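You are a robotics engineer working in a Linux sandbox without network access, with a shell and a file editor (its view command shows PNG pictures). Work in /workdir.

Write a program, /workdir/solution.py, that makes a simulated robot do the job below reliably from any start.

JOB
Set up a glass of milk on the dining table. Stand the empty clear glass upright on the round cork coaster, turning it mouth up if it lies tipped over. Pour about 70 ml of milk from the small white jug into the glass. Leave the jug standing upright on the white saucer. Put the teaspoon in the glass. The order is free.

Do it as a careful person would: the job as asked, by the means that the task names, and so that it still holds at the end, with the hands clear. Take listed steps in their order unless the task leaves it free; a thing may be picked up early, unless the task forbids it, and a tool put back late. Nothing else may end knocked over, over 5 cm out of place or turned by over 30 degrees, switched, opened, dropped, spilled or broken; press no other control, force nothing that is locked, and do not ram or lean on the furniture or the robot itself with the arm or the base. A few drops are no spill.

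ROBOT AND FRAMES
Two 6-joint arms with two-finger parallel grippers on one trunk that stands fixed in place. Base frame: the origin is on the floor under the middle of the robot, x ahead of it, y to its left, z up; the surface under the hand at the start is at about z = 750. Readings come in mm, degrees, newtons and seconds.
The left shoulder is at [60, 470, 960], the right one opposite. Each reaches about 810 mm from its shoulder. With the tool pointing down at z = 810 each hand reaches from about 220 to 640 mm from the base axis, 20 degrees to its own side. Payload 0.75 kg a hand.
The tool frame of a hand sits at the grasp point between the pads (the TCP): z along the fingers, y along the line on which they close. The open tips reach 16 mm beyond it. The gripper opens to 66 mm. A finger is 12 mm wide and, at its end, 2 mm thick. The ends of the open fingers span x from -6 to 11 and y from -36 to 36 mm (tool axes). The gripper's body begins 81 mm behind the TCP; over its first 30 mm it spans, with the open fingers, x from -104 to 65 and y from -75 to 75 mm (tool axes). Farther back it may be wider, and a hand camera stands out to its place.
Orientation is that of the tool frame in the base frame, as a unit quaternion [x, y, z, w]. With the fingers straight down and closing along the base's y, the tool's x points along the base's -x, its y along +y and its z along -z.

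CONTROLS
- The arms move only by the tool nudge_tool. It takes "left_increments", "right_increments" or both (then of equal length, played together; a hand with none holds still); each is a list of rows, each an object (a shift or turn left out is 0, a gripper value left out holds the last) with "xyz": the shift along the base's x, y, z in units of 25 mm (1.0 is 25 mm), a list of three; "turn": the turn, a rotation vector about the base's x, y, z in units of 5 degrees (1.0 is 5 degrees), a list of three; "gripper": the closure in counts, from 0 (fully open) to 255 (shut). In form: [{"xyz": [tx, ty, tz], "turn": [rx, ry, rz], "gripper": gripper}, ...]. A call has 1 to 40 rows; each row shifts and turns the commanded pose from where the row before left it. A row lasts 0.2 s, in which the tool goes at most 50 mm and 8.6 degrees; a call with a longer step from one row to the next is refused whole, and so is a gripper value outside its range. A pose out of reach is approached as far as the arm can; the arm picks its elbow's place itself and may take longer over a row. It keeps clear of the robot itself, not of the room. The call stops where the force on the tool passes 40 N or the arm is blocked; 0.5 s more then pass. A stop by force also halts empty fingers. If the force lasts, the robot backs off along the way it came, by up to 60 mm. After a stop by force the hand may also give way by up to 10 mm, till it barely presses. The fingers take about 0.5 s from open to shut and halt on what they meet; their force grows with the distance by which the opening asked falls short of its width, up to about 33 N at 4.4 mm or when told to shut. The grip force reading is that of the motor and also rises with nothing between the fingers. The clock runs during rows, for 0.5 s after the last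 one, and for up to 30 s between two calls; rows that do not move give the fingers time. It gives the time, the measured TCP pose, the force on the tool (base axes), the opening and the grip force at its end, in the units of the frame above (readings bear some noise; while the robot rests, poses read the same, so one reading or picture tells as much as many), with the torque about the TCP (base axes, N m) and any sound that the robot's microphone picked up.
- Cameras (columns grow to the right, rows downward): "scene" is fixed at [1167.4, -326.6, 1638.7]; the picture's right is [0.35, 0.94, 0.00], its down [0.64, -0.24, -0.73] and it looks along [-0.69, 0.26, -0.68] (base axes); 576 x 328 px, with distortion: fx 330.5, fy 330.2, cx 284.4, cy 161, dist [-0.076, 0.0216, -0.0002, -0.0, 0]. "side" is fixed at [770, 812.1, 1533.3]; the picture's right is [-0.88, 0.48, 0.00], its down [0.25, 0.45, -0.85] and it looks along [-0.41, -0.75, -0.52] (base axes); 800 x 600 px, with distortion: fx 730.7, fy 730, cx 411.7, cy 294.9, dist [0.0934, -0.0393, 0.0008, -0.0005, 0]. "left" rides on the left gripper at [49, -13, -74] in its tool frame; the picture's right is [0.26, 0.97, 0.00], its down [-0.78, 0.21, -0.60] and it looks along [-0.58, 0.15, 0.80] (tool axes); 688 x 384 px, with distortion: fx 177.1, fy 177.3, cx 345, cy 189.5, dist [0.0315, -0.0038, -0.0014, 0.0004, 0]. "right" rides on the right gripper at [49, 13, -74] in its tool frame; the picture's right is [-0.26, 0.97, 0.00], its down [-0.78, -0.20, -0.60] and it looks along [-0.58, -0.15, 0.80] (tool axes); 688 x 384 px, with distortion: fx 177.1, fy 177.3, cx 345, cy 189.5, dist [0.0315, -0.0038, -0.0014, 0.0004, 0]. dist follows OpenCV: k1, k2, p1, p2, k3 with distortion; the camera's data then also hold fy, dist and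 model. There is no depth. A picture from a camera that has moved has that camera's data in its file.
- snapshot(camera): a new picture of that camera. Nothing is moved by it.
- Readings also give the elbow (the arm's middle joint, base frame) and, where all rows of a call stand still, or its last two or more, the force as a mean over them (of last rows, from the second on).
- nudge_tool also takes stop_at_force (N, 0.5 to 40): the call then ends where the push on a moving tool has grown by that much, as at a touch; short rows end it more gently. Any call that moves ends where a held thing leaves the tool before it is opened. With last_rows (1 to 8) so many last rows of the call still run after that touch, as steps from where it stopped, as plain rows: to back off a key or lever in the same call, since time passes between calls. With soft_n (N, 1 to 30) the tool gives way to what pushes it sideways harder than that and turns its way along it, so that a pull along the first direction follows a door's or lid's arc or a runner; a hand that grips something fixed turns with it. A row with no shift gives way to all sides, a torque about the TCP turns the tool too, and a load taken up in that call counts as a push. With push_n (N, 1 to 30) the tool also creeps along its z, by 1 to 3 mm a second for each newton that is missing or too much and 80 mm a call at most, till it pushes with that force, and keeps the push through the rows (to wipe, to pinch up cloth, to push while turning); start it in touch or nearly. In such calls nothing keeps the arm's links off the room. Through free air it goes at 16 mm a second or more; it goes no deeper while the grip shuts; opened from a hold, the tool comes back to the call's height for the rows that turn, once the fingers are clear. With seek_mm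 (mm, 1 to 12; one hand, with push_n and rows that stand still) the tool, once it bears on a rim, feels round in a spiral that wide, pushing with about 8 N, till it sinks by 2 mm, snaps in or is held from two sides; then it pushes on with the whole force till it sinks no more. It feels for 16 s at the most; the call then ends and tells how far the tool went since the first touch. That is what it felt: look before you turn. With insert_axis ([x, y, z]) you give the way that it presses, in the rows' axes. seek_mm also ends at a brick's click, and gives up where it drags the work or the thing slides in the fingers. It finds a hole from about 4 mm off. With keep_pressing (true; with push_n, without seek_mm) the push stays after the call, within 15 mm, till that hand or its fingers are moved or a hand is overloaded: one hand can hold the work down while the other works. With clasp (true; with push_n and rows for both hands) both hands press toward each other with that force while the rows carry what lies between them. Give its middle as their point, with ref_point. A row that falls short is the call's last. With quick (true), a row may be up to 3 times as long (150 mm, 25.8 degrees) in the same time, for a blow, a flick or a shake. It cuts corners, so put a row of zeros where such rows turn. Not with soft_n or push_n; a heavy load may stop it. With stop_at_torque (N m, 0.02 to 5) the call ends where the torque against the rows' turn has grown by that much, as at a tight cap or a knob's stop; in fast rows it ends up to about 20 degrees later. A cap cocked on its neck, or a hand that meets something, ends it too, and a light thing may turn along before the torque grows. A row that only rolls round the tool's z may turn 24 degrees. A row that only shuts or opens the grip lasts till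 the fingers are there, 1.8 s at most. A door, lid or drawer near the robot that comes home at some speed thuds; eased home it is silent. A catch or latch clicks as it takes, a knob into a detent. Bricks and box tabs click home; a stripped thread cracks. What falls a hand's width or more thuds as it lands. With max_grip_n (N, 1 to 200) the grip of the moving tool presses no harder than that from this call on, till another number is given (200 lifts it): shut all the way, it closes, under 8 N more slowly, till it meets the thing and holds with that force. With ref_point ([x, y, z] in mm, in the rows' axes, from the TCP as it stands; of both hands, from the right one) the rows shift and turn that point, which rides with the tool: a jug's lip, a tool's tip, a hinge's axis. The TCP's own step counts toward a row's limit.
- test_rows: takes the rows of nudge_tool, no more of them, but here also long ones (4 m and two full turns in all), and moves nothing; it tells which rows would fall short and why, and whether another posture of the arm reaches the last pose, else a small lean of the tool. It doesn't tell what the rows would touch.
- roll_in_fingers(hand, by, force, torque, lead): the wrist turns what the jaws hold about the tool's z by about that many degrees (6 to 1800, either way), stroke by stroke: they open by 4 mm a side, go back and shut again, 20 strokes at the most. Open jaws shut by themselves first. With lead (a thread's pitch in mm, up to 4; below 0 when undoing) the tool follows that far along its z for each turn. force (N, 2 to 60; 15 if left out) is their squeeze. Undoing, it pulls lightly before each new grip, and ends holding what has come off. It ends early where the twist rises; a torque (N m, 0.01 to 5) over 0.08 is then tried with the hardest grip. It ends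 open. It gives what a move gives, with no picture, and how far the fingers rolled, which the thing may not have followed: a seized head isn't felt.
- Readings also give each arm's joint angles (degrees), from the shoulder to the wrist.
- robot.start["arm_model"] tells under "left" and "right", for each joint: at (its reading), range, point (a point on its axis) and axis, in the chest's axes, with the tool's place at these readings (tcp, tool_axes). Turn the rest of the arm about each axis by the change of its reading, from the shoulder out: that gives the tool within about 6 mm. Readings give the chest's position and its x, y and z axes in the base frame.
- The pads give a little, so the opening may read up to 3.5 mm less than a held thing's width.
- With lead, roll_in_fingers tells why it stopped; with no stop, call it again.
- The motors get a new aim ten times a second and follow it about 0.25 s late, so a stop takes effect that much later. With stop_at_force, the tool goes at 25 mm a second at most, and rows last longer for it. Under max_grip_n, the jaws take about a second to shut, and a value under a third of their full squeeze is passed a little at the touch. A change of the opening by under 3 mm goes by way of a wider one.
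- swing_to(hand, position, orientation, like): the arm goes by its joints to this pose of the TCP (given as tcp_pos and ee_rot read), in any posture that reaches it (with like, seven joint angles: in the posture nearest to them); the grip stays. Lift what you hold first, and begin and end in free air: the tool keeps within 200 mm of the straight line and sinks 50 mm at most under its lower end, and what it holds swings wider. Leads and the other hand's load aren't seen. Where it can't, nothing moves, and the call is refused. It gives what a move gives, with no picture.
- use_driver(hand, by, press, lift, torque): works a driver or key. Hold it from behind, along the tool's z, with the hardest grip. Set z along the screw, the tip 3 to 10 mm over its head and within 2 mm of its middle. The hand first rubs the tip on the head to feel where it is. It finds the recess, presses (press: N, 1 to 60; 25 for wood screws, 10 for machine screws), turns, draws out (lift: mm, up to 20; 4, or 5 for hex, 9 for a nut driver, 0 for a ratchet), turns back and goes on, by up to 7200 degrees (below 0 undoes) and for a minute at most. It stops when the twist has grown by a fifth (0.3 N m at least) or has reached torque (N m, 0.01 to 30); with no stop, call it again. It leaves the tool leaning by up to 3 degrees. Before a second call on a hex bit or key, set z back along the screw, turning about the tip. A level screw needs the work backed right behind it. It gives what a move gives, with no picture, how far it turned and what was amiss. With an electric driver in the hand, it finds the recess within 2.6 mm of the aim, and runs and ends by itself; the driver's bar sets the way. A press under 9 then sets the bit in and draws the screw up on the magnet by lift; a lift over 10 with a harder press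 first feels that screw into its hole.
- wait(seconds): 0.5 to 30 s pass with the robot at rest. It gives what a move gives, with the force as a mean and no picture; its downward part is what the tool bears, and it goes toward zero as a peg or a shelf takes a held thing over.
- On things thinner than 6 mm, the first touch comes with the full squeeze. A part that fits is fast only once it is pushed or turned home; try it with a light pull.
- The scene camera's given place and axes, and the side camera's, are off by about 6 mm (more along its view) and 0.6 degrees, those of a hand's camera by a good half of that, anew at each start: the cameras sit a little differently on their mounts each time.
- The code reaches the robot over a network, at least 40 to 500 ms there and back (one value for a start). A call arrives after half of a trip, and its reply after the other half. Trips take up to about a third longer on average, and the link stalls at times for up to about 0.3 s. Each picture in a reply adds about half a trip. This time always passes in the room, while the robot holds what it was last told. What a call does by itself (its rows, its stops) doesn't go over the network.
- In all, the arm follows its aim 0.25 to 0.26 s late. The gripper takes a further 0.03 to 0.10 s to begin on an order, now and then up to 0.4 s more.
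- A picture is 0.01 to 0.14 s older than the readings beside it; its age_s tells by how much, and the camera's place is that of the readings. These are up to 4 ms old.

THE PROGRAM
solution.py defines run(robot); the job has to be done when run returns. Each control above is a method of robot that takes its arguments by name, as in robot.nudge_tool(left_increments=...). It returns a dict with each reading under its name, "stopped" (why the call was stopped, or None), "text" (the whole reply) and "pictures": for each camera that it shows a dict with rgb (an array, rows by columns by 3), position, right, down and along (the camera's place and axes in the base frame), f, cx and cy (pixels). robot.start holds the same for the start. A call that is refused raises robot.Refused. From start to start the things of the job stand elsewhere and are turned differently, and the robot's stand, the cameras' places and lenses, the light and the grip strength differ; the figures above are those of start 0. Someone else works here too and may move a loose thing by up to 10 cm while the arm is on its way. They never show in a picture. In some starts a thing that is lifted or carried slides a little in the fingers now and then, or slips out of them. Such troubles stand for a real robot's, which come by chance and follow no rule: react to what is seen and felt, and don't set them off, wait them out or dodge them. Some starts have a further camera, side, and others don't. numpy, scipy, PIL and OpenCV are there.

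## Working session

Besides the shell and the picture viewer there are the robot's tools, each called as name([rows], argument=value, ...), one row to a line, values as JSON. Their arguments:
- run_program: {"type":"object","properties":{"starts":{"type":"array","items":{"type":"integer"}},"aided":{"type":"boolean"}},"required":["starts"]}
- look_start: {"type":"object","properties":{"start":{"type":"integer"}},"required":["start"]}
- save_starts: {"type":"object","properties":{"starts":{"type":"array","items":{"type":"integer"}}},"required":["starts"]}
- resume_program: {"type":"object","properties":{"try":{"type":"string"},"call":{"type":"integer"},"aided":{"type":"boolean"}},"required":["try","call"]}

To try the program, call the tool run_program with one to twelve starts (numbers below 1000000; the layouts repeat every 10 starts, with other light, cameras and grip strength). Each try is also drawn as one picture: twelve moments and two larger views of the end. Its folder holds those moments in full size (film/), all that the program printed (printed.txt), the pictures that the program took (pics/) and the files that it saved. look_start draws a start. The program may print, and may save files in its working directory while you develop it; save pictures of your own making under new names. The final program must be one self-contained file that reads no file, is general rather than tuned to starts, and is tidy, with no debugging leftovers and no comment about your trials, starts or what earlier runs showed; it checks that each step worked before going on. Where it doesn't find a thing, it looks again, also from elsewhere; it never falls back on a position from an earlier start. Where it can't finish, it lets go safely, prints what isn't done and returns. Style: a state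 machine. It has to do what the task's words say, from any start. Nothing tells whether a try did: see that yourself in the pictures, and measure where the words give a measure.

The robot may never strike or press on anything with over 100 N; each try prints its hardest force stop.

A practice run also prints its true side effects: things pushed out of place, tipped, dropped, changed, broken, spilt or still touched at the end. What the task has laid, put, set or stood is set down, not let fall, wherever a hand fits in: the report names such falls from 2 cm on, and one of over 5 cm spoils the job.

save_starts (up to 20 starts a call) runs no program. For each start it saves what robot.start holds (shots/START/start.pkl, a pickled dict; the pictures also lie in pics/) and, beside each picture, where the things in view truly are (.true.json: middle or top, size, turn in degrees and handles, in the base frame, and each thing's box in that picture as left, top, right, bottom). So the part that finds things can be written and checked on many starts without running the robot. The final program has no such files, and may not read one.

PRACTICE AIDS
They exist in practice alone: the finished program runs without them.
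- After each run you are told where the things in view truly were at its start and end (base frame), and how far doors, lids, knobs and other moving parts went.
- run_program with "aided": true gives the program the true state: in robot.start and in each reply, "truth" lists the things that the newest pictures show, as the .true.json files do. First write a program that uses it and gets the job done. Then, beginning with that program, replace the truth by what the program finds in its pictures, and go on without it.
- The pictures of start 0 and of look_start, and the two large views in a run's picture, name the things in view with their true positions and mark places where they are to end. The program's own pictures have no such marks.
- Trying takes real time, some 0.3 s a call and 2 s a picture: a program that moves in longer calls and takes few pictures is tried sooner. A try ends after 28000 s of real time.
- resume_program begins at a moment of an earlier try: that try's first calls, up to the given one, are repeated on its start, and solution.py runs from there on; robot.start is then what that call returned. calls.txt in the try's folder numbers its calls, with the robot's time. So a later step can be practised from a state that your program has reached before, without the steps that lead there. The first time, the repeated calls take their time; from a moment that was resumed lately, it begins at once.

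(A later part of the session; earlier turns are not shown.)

run_program(starts=[121,122,123,124,125,126,127,128,129,130,131,132])

```text
start 121: the program ran to its end; ended at 544 s after 475 calls; force stops 0; side effects: none; picture: runs/022_start121/film.png
truly, at the start (base frame, mm): tumbler middle [479.0, -86.0, 788.0], turned 82.0 degrees; coaster top [339.0, 80.0, 756.0], turned 164.0 degrees; milk jug middle [319.0, -188.0, 800.0], turned 7.0 degrees; saucer top [542.0, -344.0, 756.0], turned -27.0 degrees; teaspoon middle [466.0, 147.0, 757.0], turned -60.0 degrees
truly, at the end (base frame, mm): tumbler middle [337.0, 77.0, 802.0], turned -55.0 degrees; coaster top [340.0, 78.0, 756.0], turned 163.0 degrees; milk jug middle [553.0, -358.0, 806.0], turned -61.0 degrees; saucer top [542.0, -344.0, 756.0], turned -27.0 degrees; teaspoon middle [345.0, 87.0, 823.0], turned -138.0 degrees; saucer middle [542.0, -344.0, 760.0], turned -27.0 degrees
Setback: the teaspoon is not seen where it was.
Done. The glass holds 72 ml.

start 122: the program ran to its end; ended at 659 s after 545 calls; force stops 0; side effects: none; picture: runs/022_start122/film.png
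truly, at the start (base frame, mm): tumbler middle [482.0, -103.0, 787.0], turned -64.0 degrees; coaster top [304.0, 41.0, 756.0], turned -82.0 degrees; milk jug middle [399.0, -157.0, 800.0], turned 133.0 degrees; saucer top [651.0, -286.0, 756.0], turned -92.0 degrees; teaspoon middle [441.0, 163.0, 757.0], turned 112.0 degrees; lid middle [600.0, -100.0, 857.0], turned 0.0 degrees
truly, at the end (base frame, mm): tumbler middle [307.0, 41.0, 802.0], turned 58.0 degrees; coaster top [306.0, 41.0, 756.0], turned -82.0 degrees; milk jug middle [634.0, -279.0, 806.0], turned 136.0 degrees; saucer top [651.0, -286.0, 756.0], turned -92.0 degrees; teaspoon middle [296.0, 35.0, 823.0], turned 29.0 degrees
Setback: the glass is not seen where it was.
Done. The glass holds 68 ml.

start 123: the program ran to its end; ended at 560 s after 440 calls; force stops 0; side effects: none; picture: runs/022_start123/film.png
truly, at the start (base frame, mm): tumbler middle [479.0, -86.0, 788.0], turned 82.0 degrees; coaster top [298.0, -36.0, 756.0], turned -55.0 degrees; milk jug middle [463.0, -225.0, 800.0], turned 91.0 degrees; saucer top [627.0, -268.0, 756.0], turned 115.0 degrees; teaspoon middle [563.0, 28.0, 757.0], turned 136.0 degrees
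truly, at the end (base frame, mm): tumbler middle [299.0, -34.0, 802.0], turned -68.0 degrees; coaster top [299.0, -34.0, 756.0], turned -55.0 degrees; milk jug middle [625.0, -286.0, 806.0], turned -88.0 degrees; saucer top [627.0, -268.0, 756.0], turned 115.0 degrees; teaspoon middle [314.0, -37.0, 824.0], turned 139.0 degrees
Done. The glass holds 69 ml.

start 124: the program ran to its end; ended at 578 s after 491 calls; force stops 0; side effects: none; picture: runs/022_start124/film.png
truly, at the start (base frame, mm): tumbler middle [479.0, -86.0, 788.0], turned 82.0 degrees; coaster top [313.0, -30.0, 756.0], turned 45.0 degrees; milk jug middle [311.0, -177.0, 800.0], turned 97.0 degrees; saucer top [536.0, -406.0, 756.0], turned 51.0 degrees; teaspoon middle [443.0, 161.0, 757.0], turned -173.0 degrees
truly, at the end (base frame, mm): tumbler middle [316.0, -26.0, 802.0], turned -43.0 degrees; coaster top [314.0, -29.0, 756.0], turned 45.0 degrees; milk jug middle [542.0, -422.0, 806.0], turned -77.0 degrees; saucer top [536.0, -406.0, 756.0], turned 51.0 degrees; teaspoon middle [306.0, -35.0, 823.0], turned 60.0 degrees; saucer middle [536.0, -406.0, 760.0], turned 51.0 degrees
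Setback: the right arm was stopped: stopped in row 1 (left hand): the held thing left the tool; the commanded pose is now the measured one.
Setback: the teaspoon is not between the fingers.
Done. The glass holds 71 ml.

start 125: the program ran to its end; ended at 616 s after 460 calls; force stops 0; side effects: none; picture: runs/022_start125/film.png
truly, at the start (base frame, mm): tumbler middle [474.0, -131.0, 788.0], turned -80.0 degrees; coaster top [368.0, -33.0, 756.0], turned 39.0 degrees; milk jug middle [377.0, -324.0, 800.0], turned 1.0 degrees; saucer top [576.0, -279.0, 756.0], turned 137.0 degrees; teaspoon middle [632.0, 109.0, 757.0], turned -177.0 degrees
truly, at the end (base frame, mm): tumbler middle [370.0, -28.0, 802.0], turned -134.0 degrees; coaster top [368.0, -31.0, 756.0], turned 39.0 degrees; milk jug middle [588.0, -293.0, 806.0], turned -59.0 degrees; saucer top [576.0, -279.0, 756.0], turned 137.0 degrees; teaspoon middle [383.0, -25.0, 823.0], turned -168.0 degrees; saucer middle [576.0, -279.0, 760.0], turned 137.0 degrees
Done. The glass holds 73 ml.

start 126: the program ran to its end; ended at 880 s after 568 calls; force stops 0; side effects: none; picture: runs/022_start126/film.png
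truly, at the start (base frame, mm): tumbler middle [479.0, -86.0, 788.0], turned 82.0 degrees; coaster top [338.0, 3.0, 756.0], turned -60.0 degrees; milk jug middle [362.0, -296.0, 800.0], turned 108.0 degrees; saucer top [543.0, -270.0, 756.0], turned -91.0 degrees; teaspoon middle [578.0, 70.0, 757.0], turned 74.0 degrees
truly, at the end (base frame, mm): tumbler middle [341.0, 1.0, 802.0], turned 148.0 degrees; coaster top [338.0, 4.0, 756.0], turned -60.0 degrees; milk jug middle [541.0, -251.0, 806.0], turned 106.0 degrees; saucer top [543.0, -270.0, 756.0], turned -91.0 degrees; teaspoon middle [327.0, -2.0, 824.0], turned 40.0 degrees; saucer middle [543.0, -270.0, 760.0], turned -91.0 degrees
Done. The glass holds 73 ml.

start 127: the program ran to its end; ended at 757 s after 568 calls; force stops 0; side effects: none; picture: runs/022_start127/film.png
truly, at the start (base frame, mm): tumbler middle [479.0, -86.0, 788.0], turned 82.0 degrees; coaster top [251.0, 135.0, 756.0], turned -67.0 degrees; milk jug middle [412.0, -349.0, 800.0], turned -83.0 degrees; saucer top [652.0, -283.0, 756.0], turned -114.0 degrees; teaspoon middle [635.0, 123.0, 757.0], turned 157.0 degrees
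truly, at the end (base frame, mm): tumbler middle [253.0, 130.0, 802.0], turned -67.0 degrees; coaster top [253.0, 133.0, 756.0], turned -68.0 degrees; milk jug middle [643.0, -274.0, 806.0], turned 134.0 degrees; saucer top [652.0, -283.0, 756.0], turned -114.0 degrees; teaspoon middle [264.0, 138.0, 824.0], turned -154.0 degrees; coaster middle [253.0, 133.0, 753.0], turned -68.0 degrees
Setback: the right arm was stopped: stopped in row 10 (right hand): the held thing left the tool; the commanded pose is now the measured one.
Done. The glass holds 70 ml.

start 128: the program ran to its end; ended at 613 s after 457 calls; force stops 0; side effects: none; picture: runs/022_start128/film.png
truly, at the start (base frame, mm): tumbler middle [479.0, -86.0, 788.0], turned 82.0 degrees; coaster top [319.0, 170.0, 756.0], turned -96.0 degrees; milk jug middle [319.0, -273.0, 800.0], turned -84.0 degrees; saucer top [664.0, -396.0, 756.0], turned -123.0 degrees; teaspoon middle [473.0, 184.0, 757.0], turned 81.0 degrees; lid middle [600.0, -100.0, 857.0], turned 0.0 degrees
truly, at the end (base frame, mm): tumbler middle [319.0, 165.0, 802.0], turned -56.0 degrees; coaster top [320.0, 169.0, 756.0], turned -96.0 degrees; milk jug middle [641.0, -398.0, 806.0], turned 176.0 degrees; saucer top [664.0, -396.0, 756.0], turned -124.0 degrees; teaspoon middle [309.0, 158.0, 823.0], turned 27.0 degrees; coaster middle [320.0, 169.0, 753.0], turned -96.0 degrees
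Done. The glass holds 72 ml.

start 129: the program ran to its end; ended at 660 s after 446 calls; force stops 0; side effects: none; picture: runs/022_start129/film.png
truly, at the start (base frame, mm): tumbler middle [479.0, -86.0, 788.0], turned 82.0 degrees; coaster top [367.0, -23.0, 756.0], turned -134.0 degrees; milk jug middle [309.0, -271.0, 800.0], turned -12.0 degrees; saucer top [498.0, -466.0, 756.0], turned 81.0 degrees; teaspoon middle [571.0, 181.0, 757.0], turned -78.0 degrees
truly, at the end (base frame, mm): tumbler middle [368.0, -21.0, 802.0], turned -61.0 degrees; coaster top [368.0, -22.0, 756.0], turned -134.0 degrees; milk jug middle [499.0, -448.0, 806.0], turned 90.0 degrees; saucer top [498.0, -466.0, 756.0], turned 81.0 degrees; teaspoon middle [381.0, -17.0, 823.0], turned 179.0 degrees; saucer middle [498.0, -466.0, 760.0], turned 81.0 degrees
Done. The glass holds 71 ml.

start 130: the program ran to its end; ended at 725 s after 506 calls; force stops 0; side effects: none; picture: runs/022_start130/film.png
truly, at the start (base frame, mm): tumbler middle [445.0, -113.0, 788.0], turned -71.0 degrees; coaster top [403.0, 176.0, 756.0], turned -98.0 degrees; milk jug middle [371.0, -311.0, 800.0], turned 88.0 degrees; saucer top [626.0, -424.0, 756.0], turned 64.0 degrees; teaspoon middle [454.0, -15.0, 757.0], turned -138.0 degrees
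truly, at the end (base frame, mm): tumbler middle [406.0, 173.0, 802.0], turned -71.0 degrees; coaster top [404.0, 174.0, 756.0], turned -98.0 degrees; milk jug middle [627.0, -443.0, 806.0], turned -91.0 degrees; saucer top [626.0, -424.0, 756.0], turned 64.0 degrees; teaspoon middle [412.0, 185.0, 825.0], turned -109.0 degrees; coaster middle [404.0, 174.0, 753.0], turned -98.0 degrees; saucer middle [626.0, -424.0, 760.0], turned 64.0 degrees
Setback: the teaspoon is not seen where it was.
Done. The glass holds 72 ml.

start 131: the program ran to its end; ended at 591 s after 416 calls; force stops 0; side effects: none; picture: runs/022_start131/film.png
truly, at the start (base frame, mm): tumbler middle [479.0, -86.0, 788.0], turned 82.0 degrees; coaster top [339.0, 80.0, 756.0], turned 164.0 degrees; milk jug middle [319.0, -188.0, 800.0], turned 7.0 degrees; saucer top [542.0, -344.0, 756.0], turned -27.0 degrees; teaspoon middle [466.0, 147.0, 757.0], turned -60.0 degrees
truly, at the end (base frame, mm): tumbler middle [340.0, 74.0, 802.0], turned -54.0 degrees; coaster top [340.0, 78.0, 756.0], turned 164.0 degrees; milk jug middle [549.0, -361.0, 806.0], turned -60.0 degrees; saucer top [542.0, -344.0, 756.0], turned -27.0 degrees; teaspoon middle [352.0, 79.0, 823.0], turned -152.0 degrees; saucer middle [542.0, -344.0, 760.0], turned -27.0 degrees
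Done. The glass holds 71 ml.

start 132: the program ran to its end; ended at 748 s after 552 calls; force stops 0; side effects: none; picture: runs/022_start132/film.png
truly, at the start (base frame, mm): tumbler middle [482.0, -103.0, 787.0], turned -64.0 degrees; coaster top [304.0, 41.0, 756.0], turned -82.0 degrees; milk jug middle [399.0, -157.0, 800.0], turned 133.0 degrees; saucer top [651.0, -286.0, 756.0], turned -92.0 degrees; teaspoon middle [441.0, 163.0, 757.0], turned 112.0 degrees
truly, at the end (base frame, mm): tumbler middle [308.0, 48.0, 802.0], turned 132.0 degrees; coaster top [304.0, 42.0, 756.0], turned -82.0 degrees; milk jug middle [629.0, -283.0, 806.0], turned 162.0 degrees; saucer top [651.0, -286.0, 756.0], turned -92.0 degrees; teaspoon middle [297.0, 41.0, 823.0], turned 29.0 degrees
Setback: a reading of 0 ml is unlikely.
Done. The glass holds 72 ml.
```

```bash
cd /workdir && cat dev/fin.py && cat dev/rl.py && python dev/fin.py 022 && ls runs/022_start127 && grep -n -i "left the tool" runs/022_start12[47]/calls.txt | cut -c1-300
```

```text
"""end close-ups of unaided runs: fin.py RUNPREFIX"""
import sys,glob,json,numpy as np,cv2
CO={0:(404,175),1:(340,79),2:(305,42),3:(298,-35),4:(313,-29),5:(368,-32),6:(338,4),7:(253,132),8:(321,168),9:(367,-23)}
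SA={0:(626,-424),1:(542,-344),2:(651,-286),3:(627,-268),4:(536,-406),5:(576,-279),6:(543,-270),7:(652,-283),8:(664,-396),9:(498,-466)}
def pick(run,pt,far,last):
    fs=sorted((f for f in glob.glob(run+'/pics/*.json') if '/000_' not in f),key=lambda f:int(f.split('/')[-1].split('_')[0]))
    for f in fs[::-1][:last]:
        c=json.load(open(f)); d=np.array(pt)-c['position']; l=np.array([c['right'],c['down'],c['along']])@d
        u=l[:2]/max(l[2],1)*c['f']+[c['cx'],c['cy']]
        if np.linalg.norm(d)<far and l[2]>50 and 200<u[0]<490 and 30<u[1]<150: return f,u,c['f']/l[2]
def tile(run,pt,far,half,last=60):
    r=pick(run,pt,far,last)
    if not r: return np.zeros((300,300,3),np.uint8)
    f,u,s=r; im=cv2.imread(f[:-5]+'.png'); im=(255*(im/255.)**.6).astype(np.uint8); k=150/(half*s)
    M=np.array([[-k,0,150+k*u[0]],[0,-k,150+k*u[1]]]); t=cv2.warpAffine(im,M,(300,300),flags=cv2.INTER_CUBIC)
    cv2.putText(t,run.split('start')[1]+':'+f.split('/')[-1][:-5],(3,14),0,.5,(0,255,255),1); return t
runs=sorted(glob.glob('/workdir/runs/'+sys.argv[1]+'_*')); T=[]
for r in runs:
    n=int(r.split('start')[1])%10
    T+=[tile(r,(*CO[n],805),290,95),tile(r,(*SA[n],800),480,120)]
while len(T)%6: T.append(T[0]*0)
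cv2.imwrite('/workdir/viz/a.png',np.vstack([np.hstack(T[k:k+6]) for k in range(0,len(T),6)]))
"""load looks of a run as views"""
exec(open('/workdir/dev/off.py').read())
from PIL import Image
class H: pass
def load(run,only=None):
    log,looks=pickle.load(open(f'/workdir/runs/{run}/log.pkl','rb')); out=[]
    files=dict(zip([k for k,(r,c) in enumerate(log) if c and c['call']=='snapshot'],sorted((f for f in glob.glob(f'/workdir/runs/{run}/pics/*.png') if '/000_' not in f),key=lambda f:int(f.split('/')[-1].split('_')[0]))))
    for l in (l for l in looks if only is None or l["n"] in only):
        h=H(); h.pose=Pose(*l['tool']); h.mount=Pose(*l['mount']); h.width=l['width']; h.side=l['side']
        p=dict(log[l['n']][0]['pictures'][h.side]); p['rgb']=np.asarray(Image.open(files[l['n']]).convert('RGB'))
        v=View(p,h); v.n=l['n']; v.poses={k:Pose(*x) for k,x in l['poses'].items()}; v.state=l['state']; v.truth=log[l['n']][0].get('truth') or []; v.run=run; out.append(v)
    return out
def crop(v,pts,size=400,gamma=.6,marks=(),margin=1.25):
    px=v.project(pts); c=(px.min(0)+px.max(0))/2; r=max((px.max(0)-px.min(0)).max()*margin/2,14); k=size/2/r
    M=np.array([[k,0,size/2-k*c[0]],[0,k,size/2-k*c[1]]]); im=cv2.warpAffine((255*(v.rgb/255.)**gamma).astype(np.uint8)[...,::-1].copy(),M,(size,size),flags=cv2.INTER_CUBIC)
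    for X,col in marks:
        for u in v.project(X)@M[:,:2].T+M[:,2]: cv2.circle(im,tuple((u*16).astype(int)),14,col,-1,cv2.LINE_AA,4)
    cv2.putText(im,'%s:%d'%(v.run.split('start')[1],v.n),(3,14),0,.5,(0,255,255),1); return im
def sheet(ims,cols,f='/workdir/viz/a.png'):
    ims=list(ims)
    while len(ims)%cols: ims.append(ims[0]*0)
    cv2.imwrite(f,np.vstack([np.hstack(ims[k:k+cols]) for k in range(0,len(ims),cols)]))
calls.txt
film
film.png
pics
printed.txt
solution.py
```

View /workdir/viz/a.png

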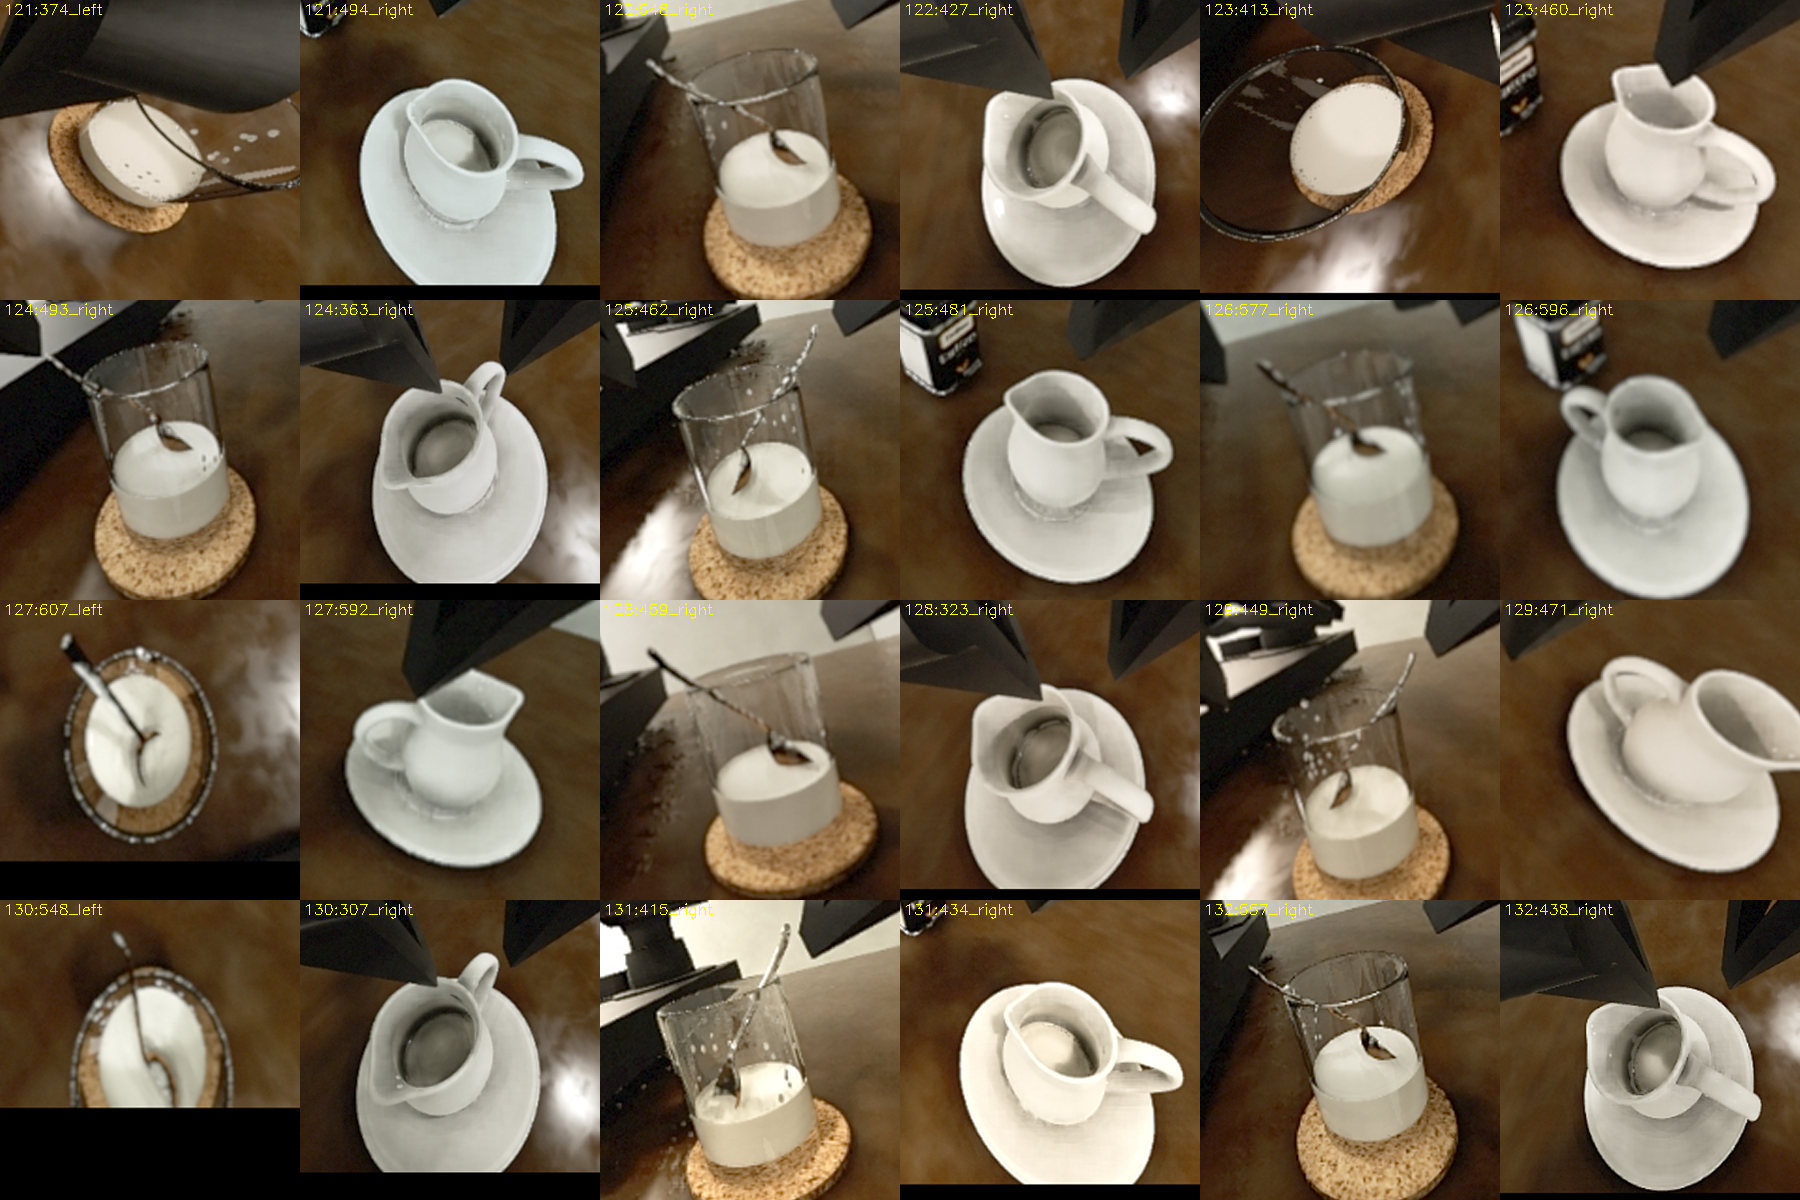

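View /workdir/runs/022_start127/film.png

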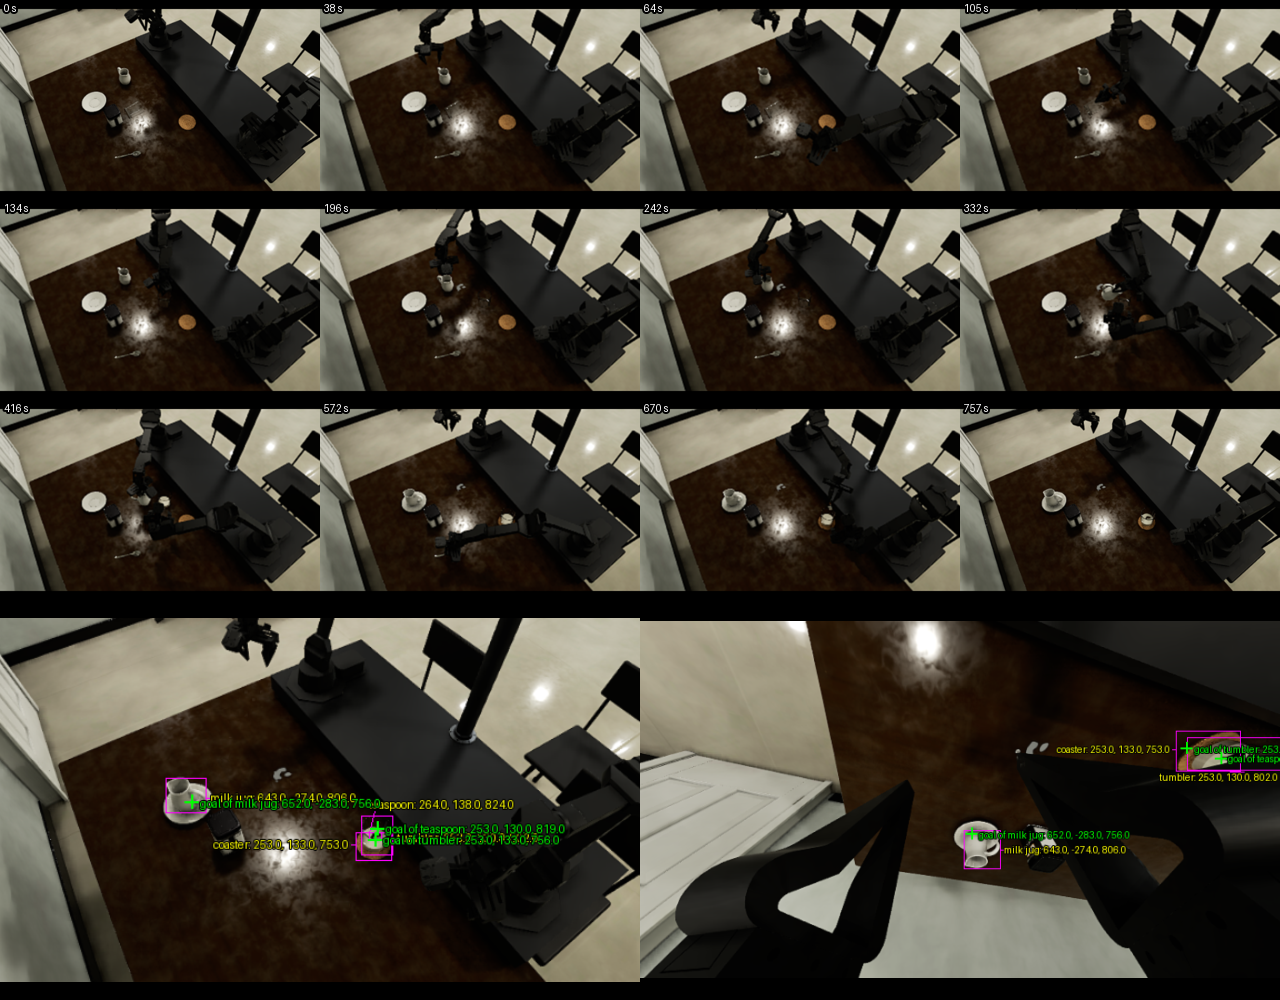

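```bash
cd /workdir && cat runs/022_start127/printed.txt; head -5 runs/022_start127/calls.txt | cut -c1-250; awk 'NR>=125 && NR<=200' runs/022_start127/calls.txt | cut -c1-200; ls runs/022_start127/film
```

```text
Setback: the right arm was stopped: stopped in row 10 (right hand): the held thing left the tool; the commanded pose is now the measured one.
Done. The glass holds 70 ml.
1 0.2 s test_rows
2 3.6 s nudge_tool
3 3.9 s snapshot
4 5.6 s nudge_tool
5 5.9 s snapshot
125 160.1 s nudge_tool
126 161.1 s nudge_tool
127 162.1 s nudge_tool
128 163.1 s nudge_tool
129 163.3 s snapshot
130 165.9 s nudge_tool
131 166.9 s nudge_tool
132 168.7 s nudge_tool
133 168.9 s snapshot
134 171.6 s nudge_tool
135 172.6 s nudge_tool
136 172.8 s snapshot
137 175.2 s test_rows
138 176.6 s nudge_tool
139 182.2 s nudge_tool
140 182.5 s snapshot
141 185.8 s nudge_tool
142 187.4 s nudge_tool
143 189.9 s nudge_tool
144 190.3 s test_rows
145 195.8 s nudge_tool
146 197.4 s nudge_tool
147 197.7 s test_rows
148 202.9 s nudge_tool
149 203.2 s snapshot
150 203.6 s test_rows
151 206.4 s nudge_tool
152 206.8 s snapshot
153 207.2 s test_rows
154 209.4 s nudge_tool
155 209.7 s snapshot
156 210.2 s test_rows
157 213.7 s nudge_tool
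158 213.9 s snapshot
159 217.8 s test_rows
160 222.2 s nudge_tool
161 222.5 s snapshot
162 224.3 s nudge_tool
163 225.3 s nudge_tool
164 225.6 s snapshot
165 227.0 s nudge_tool
166 228.0 s nudge_tool
167 228.2 s snapshot
168 229.7 s nudge_tool
169 230.7 s nudge_tool
170 231.6 s nudge_tool
171 232.6 s nudge_tool
172 233.6 s nudge_tool
173 234.6 s nudge_tool
174 236.2 s nudge_tool
175 237.1 s nudge_tool
176 238.1 s nudge_tool
177 238.4 s snapshot
178 241.0 s nudge_tool
179 242.0 s nudge_tool
180 243.0 s nudge_tool
181 244.0 s nudge_tool
182 245.6 s nudge_tool
183 245.8 s snapshot
184 248.2 s nudge_tool
185 249.2 s nudge_tool
186 250.2 s nudge_tool
187 251.2 s nudge_tool
188 251.4 s snapshot
189 253.4 s test_rows
190 254.8 s nudge_tool
191 260.4 s nudge_tool
192 260.6 s snapshot
193 263.5 s nudge_tool
194 263.8 s snapshot
195 266.6 s nudge_tool
196 266.9 s snapshot
197 268.3 s nudge_tool
198 268.6 s snapshot
199 269.3 s snapshot
200 272.5 s nudge_tool
00_0s.png
01_38s.png
02_64s.png
03_105s.png
04_134s.png
05_196s.png
06_242s.png
07_332s.png
08_416s.png
09_572s.png
10_670s.png
11_757s.png
```

```bash
cd /workdir && ls runs/022_start127/pics/*.png | sed 's/.*\///' | awk -F_ '$1>=135 && $1<=200' | tr '\n' ' '; python - <<'E'
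import glob,cv2,numpy as np
fs=sorted(glob.glob('runs/022_start127/pics/*.png'))
sel=[f for f in fs if 140<=int(f.split('/')[-1].split('_')[0])<=195]
ims=[]
for f in sel[:12]:
    im=cv2.imread(f); im=(255*(im/255.)**.6).astype(np.uint8)[::-1,::-1].copy(); cv2.putText(im,f.split('/')[-1],(3,14),0,.5,(0,255,255),1); ims.append(im)
while len(ims)%3: ims.append(ims[0]*0)
cv2.imwrite('viz/a.png',np.vstack([np.hstack(ims[k:k+3]) for k in range(0,len(ims),3)]))
E
```

```text
137_right.png 152_right.png 157_right.png 160_right.png 165_left.png 175_right.png 179_right.png 182_right.png 185_right.png 189_right.png 192_right.png 195_right.png 
```

View /workdir/viz/a.png

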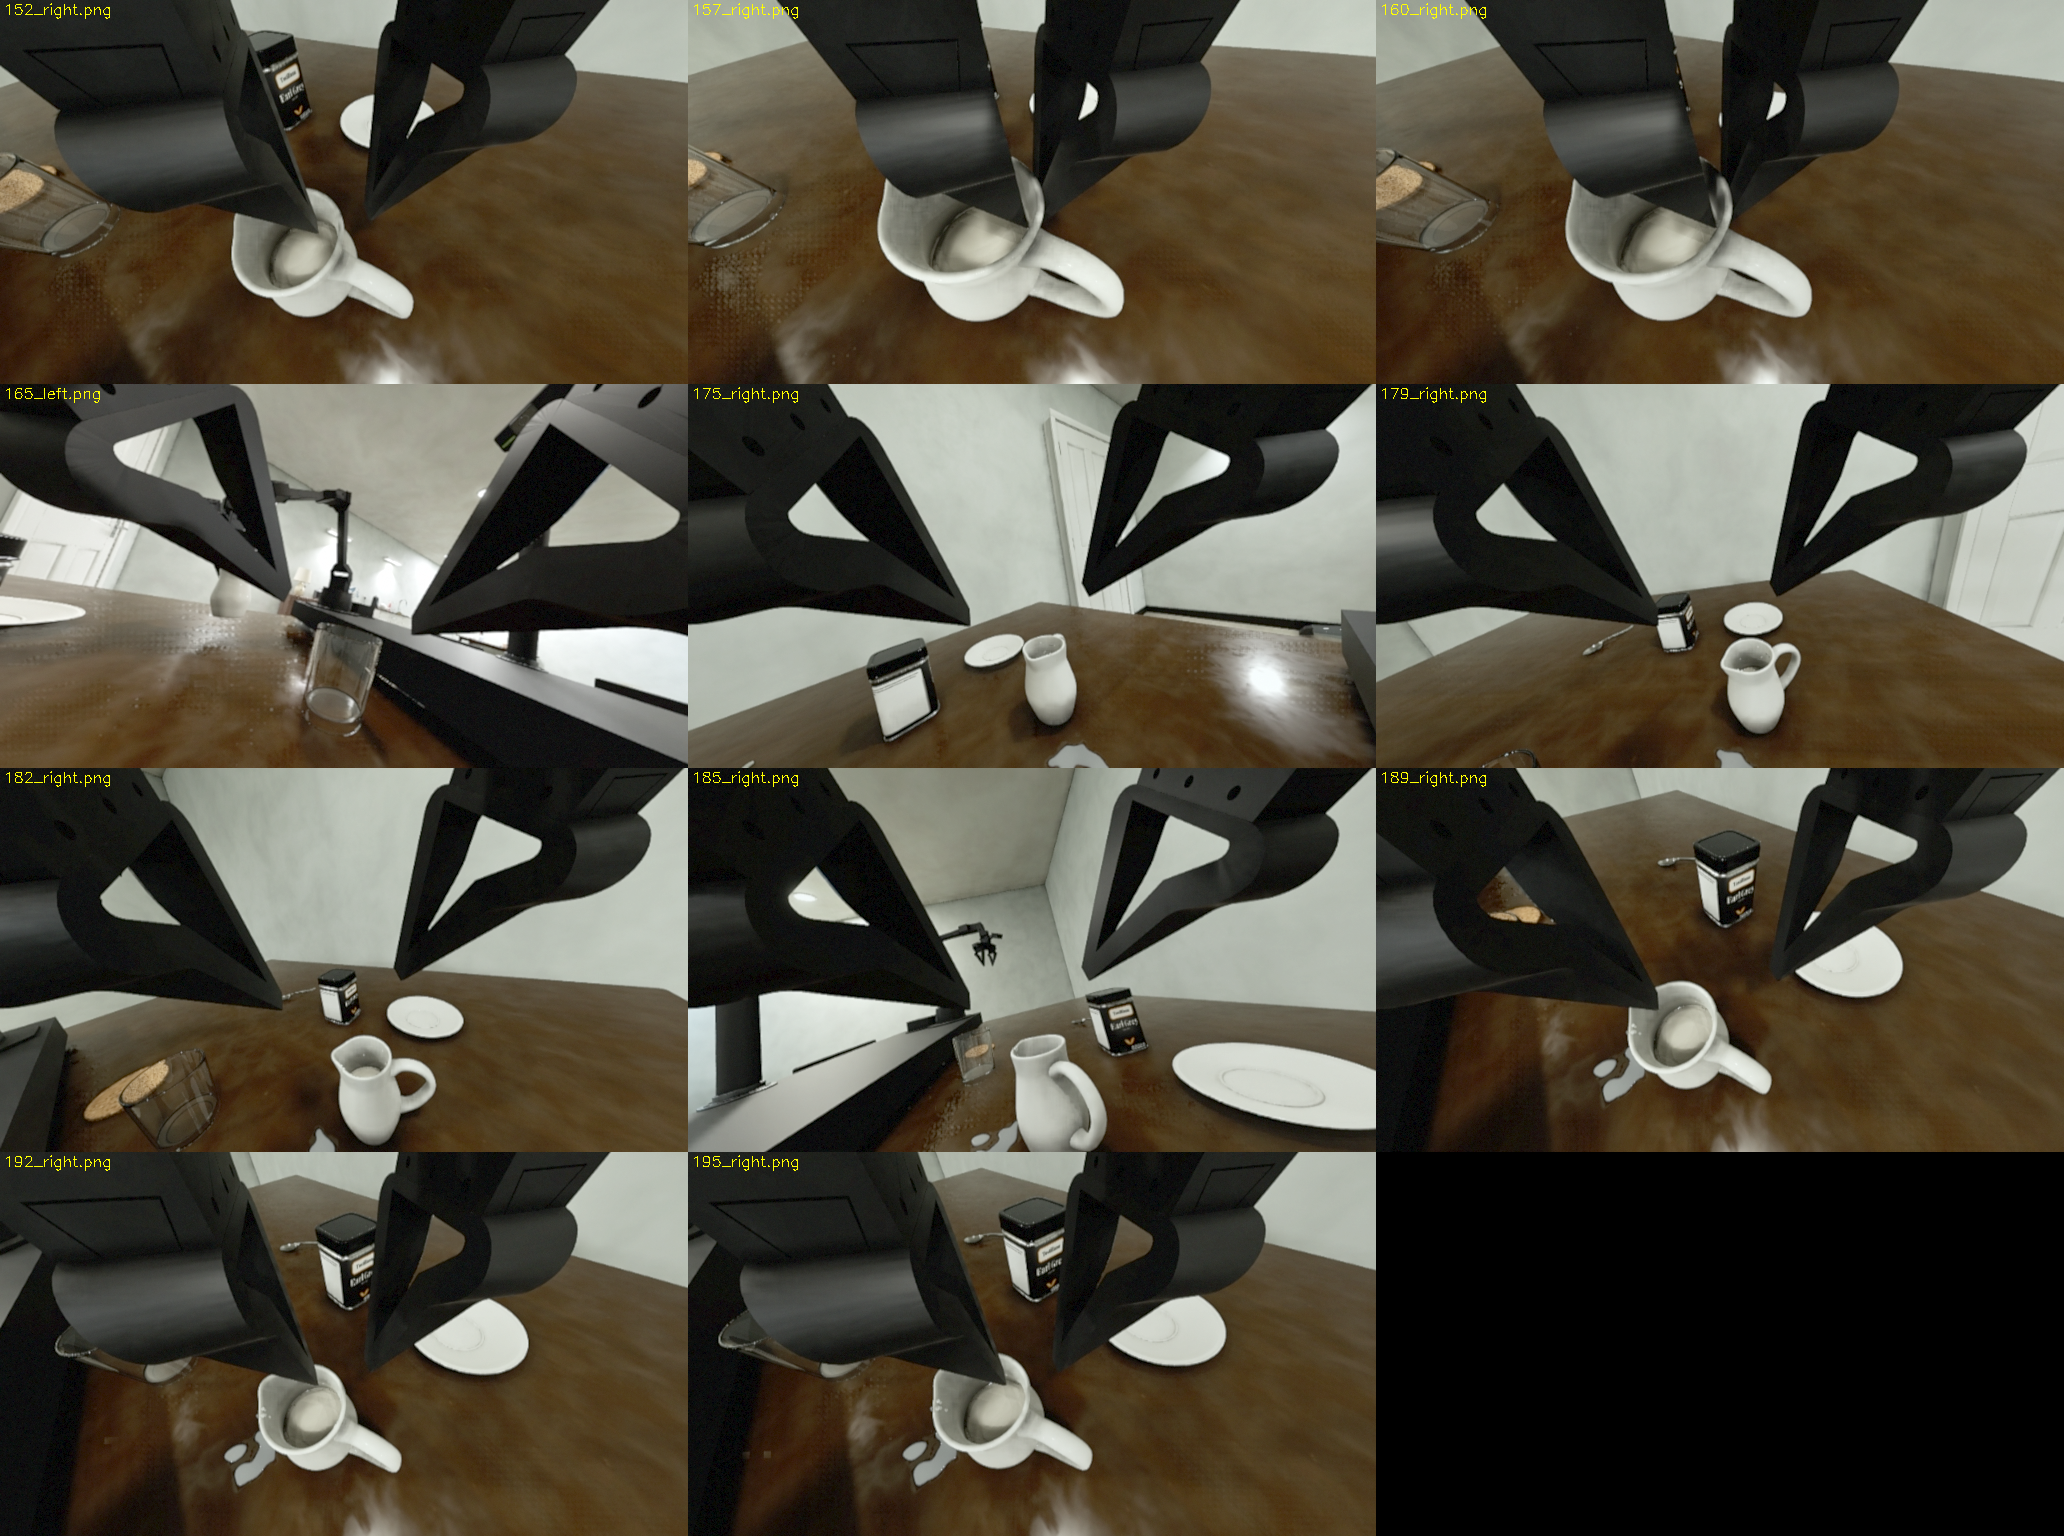

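```bash
cd /workdir && ls runs/022_start124/pics/*.png | sed 's/.*\///' | awk -F_ '$1>=355' | tr '\n' ' '; python - <<'E'
import glob,cv2,numpy as np
fs=sorted(glob.glob('runs/022_start124/pics/*.png'))
sel=[f for f in fs if 366<=int(f.split('/')[-1].split('_')[0])<=470]
print(len(sel))
ims=[]
for f in sel[:28]:
    im=cv2.imread(f); im=(255*(im/255.)**.6).astype(np.uint8)[::-1,::-1].copy(); im=cv2.resize(im,(516,288),interpolation=cv2.INTER_AREA); cv2.putText(im,f.split('/')[-1],(3,14),0,.5,(0,255,255),1); ims.append(im)
while len(ims)%4: ims.append(ims[0]*0)
cv2.imwrite('viz/a.png',np.vstack([np.hstack(ims[k:k+4]) for k in range(0,len(ims),4)]))
E
```

```text
359_right.png 363_right.png 368_left.png 372_left.png 375_left.png 385_left.png 392_left.png 394_left.png 401_right.png 410_left.png 414_left.png 417_left.png 420_left.png 423_left.png 426_left.png 433_left.png 437_left.png 447_left.png 452_left.png 457_right.png 459_left.png 461_left.png 463_left.png 465_left.png 467_left.png 470_right.png 471_left.png 479_right.png 489_right.png 493_right.png 499_right.png 503_right.png 506_right.png 509_right.png 512_right.png 515_right.png 521_left.png 524_left.png 527_left.png 530_left.png 534_left.png 537_left.png 24
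```

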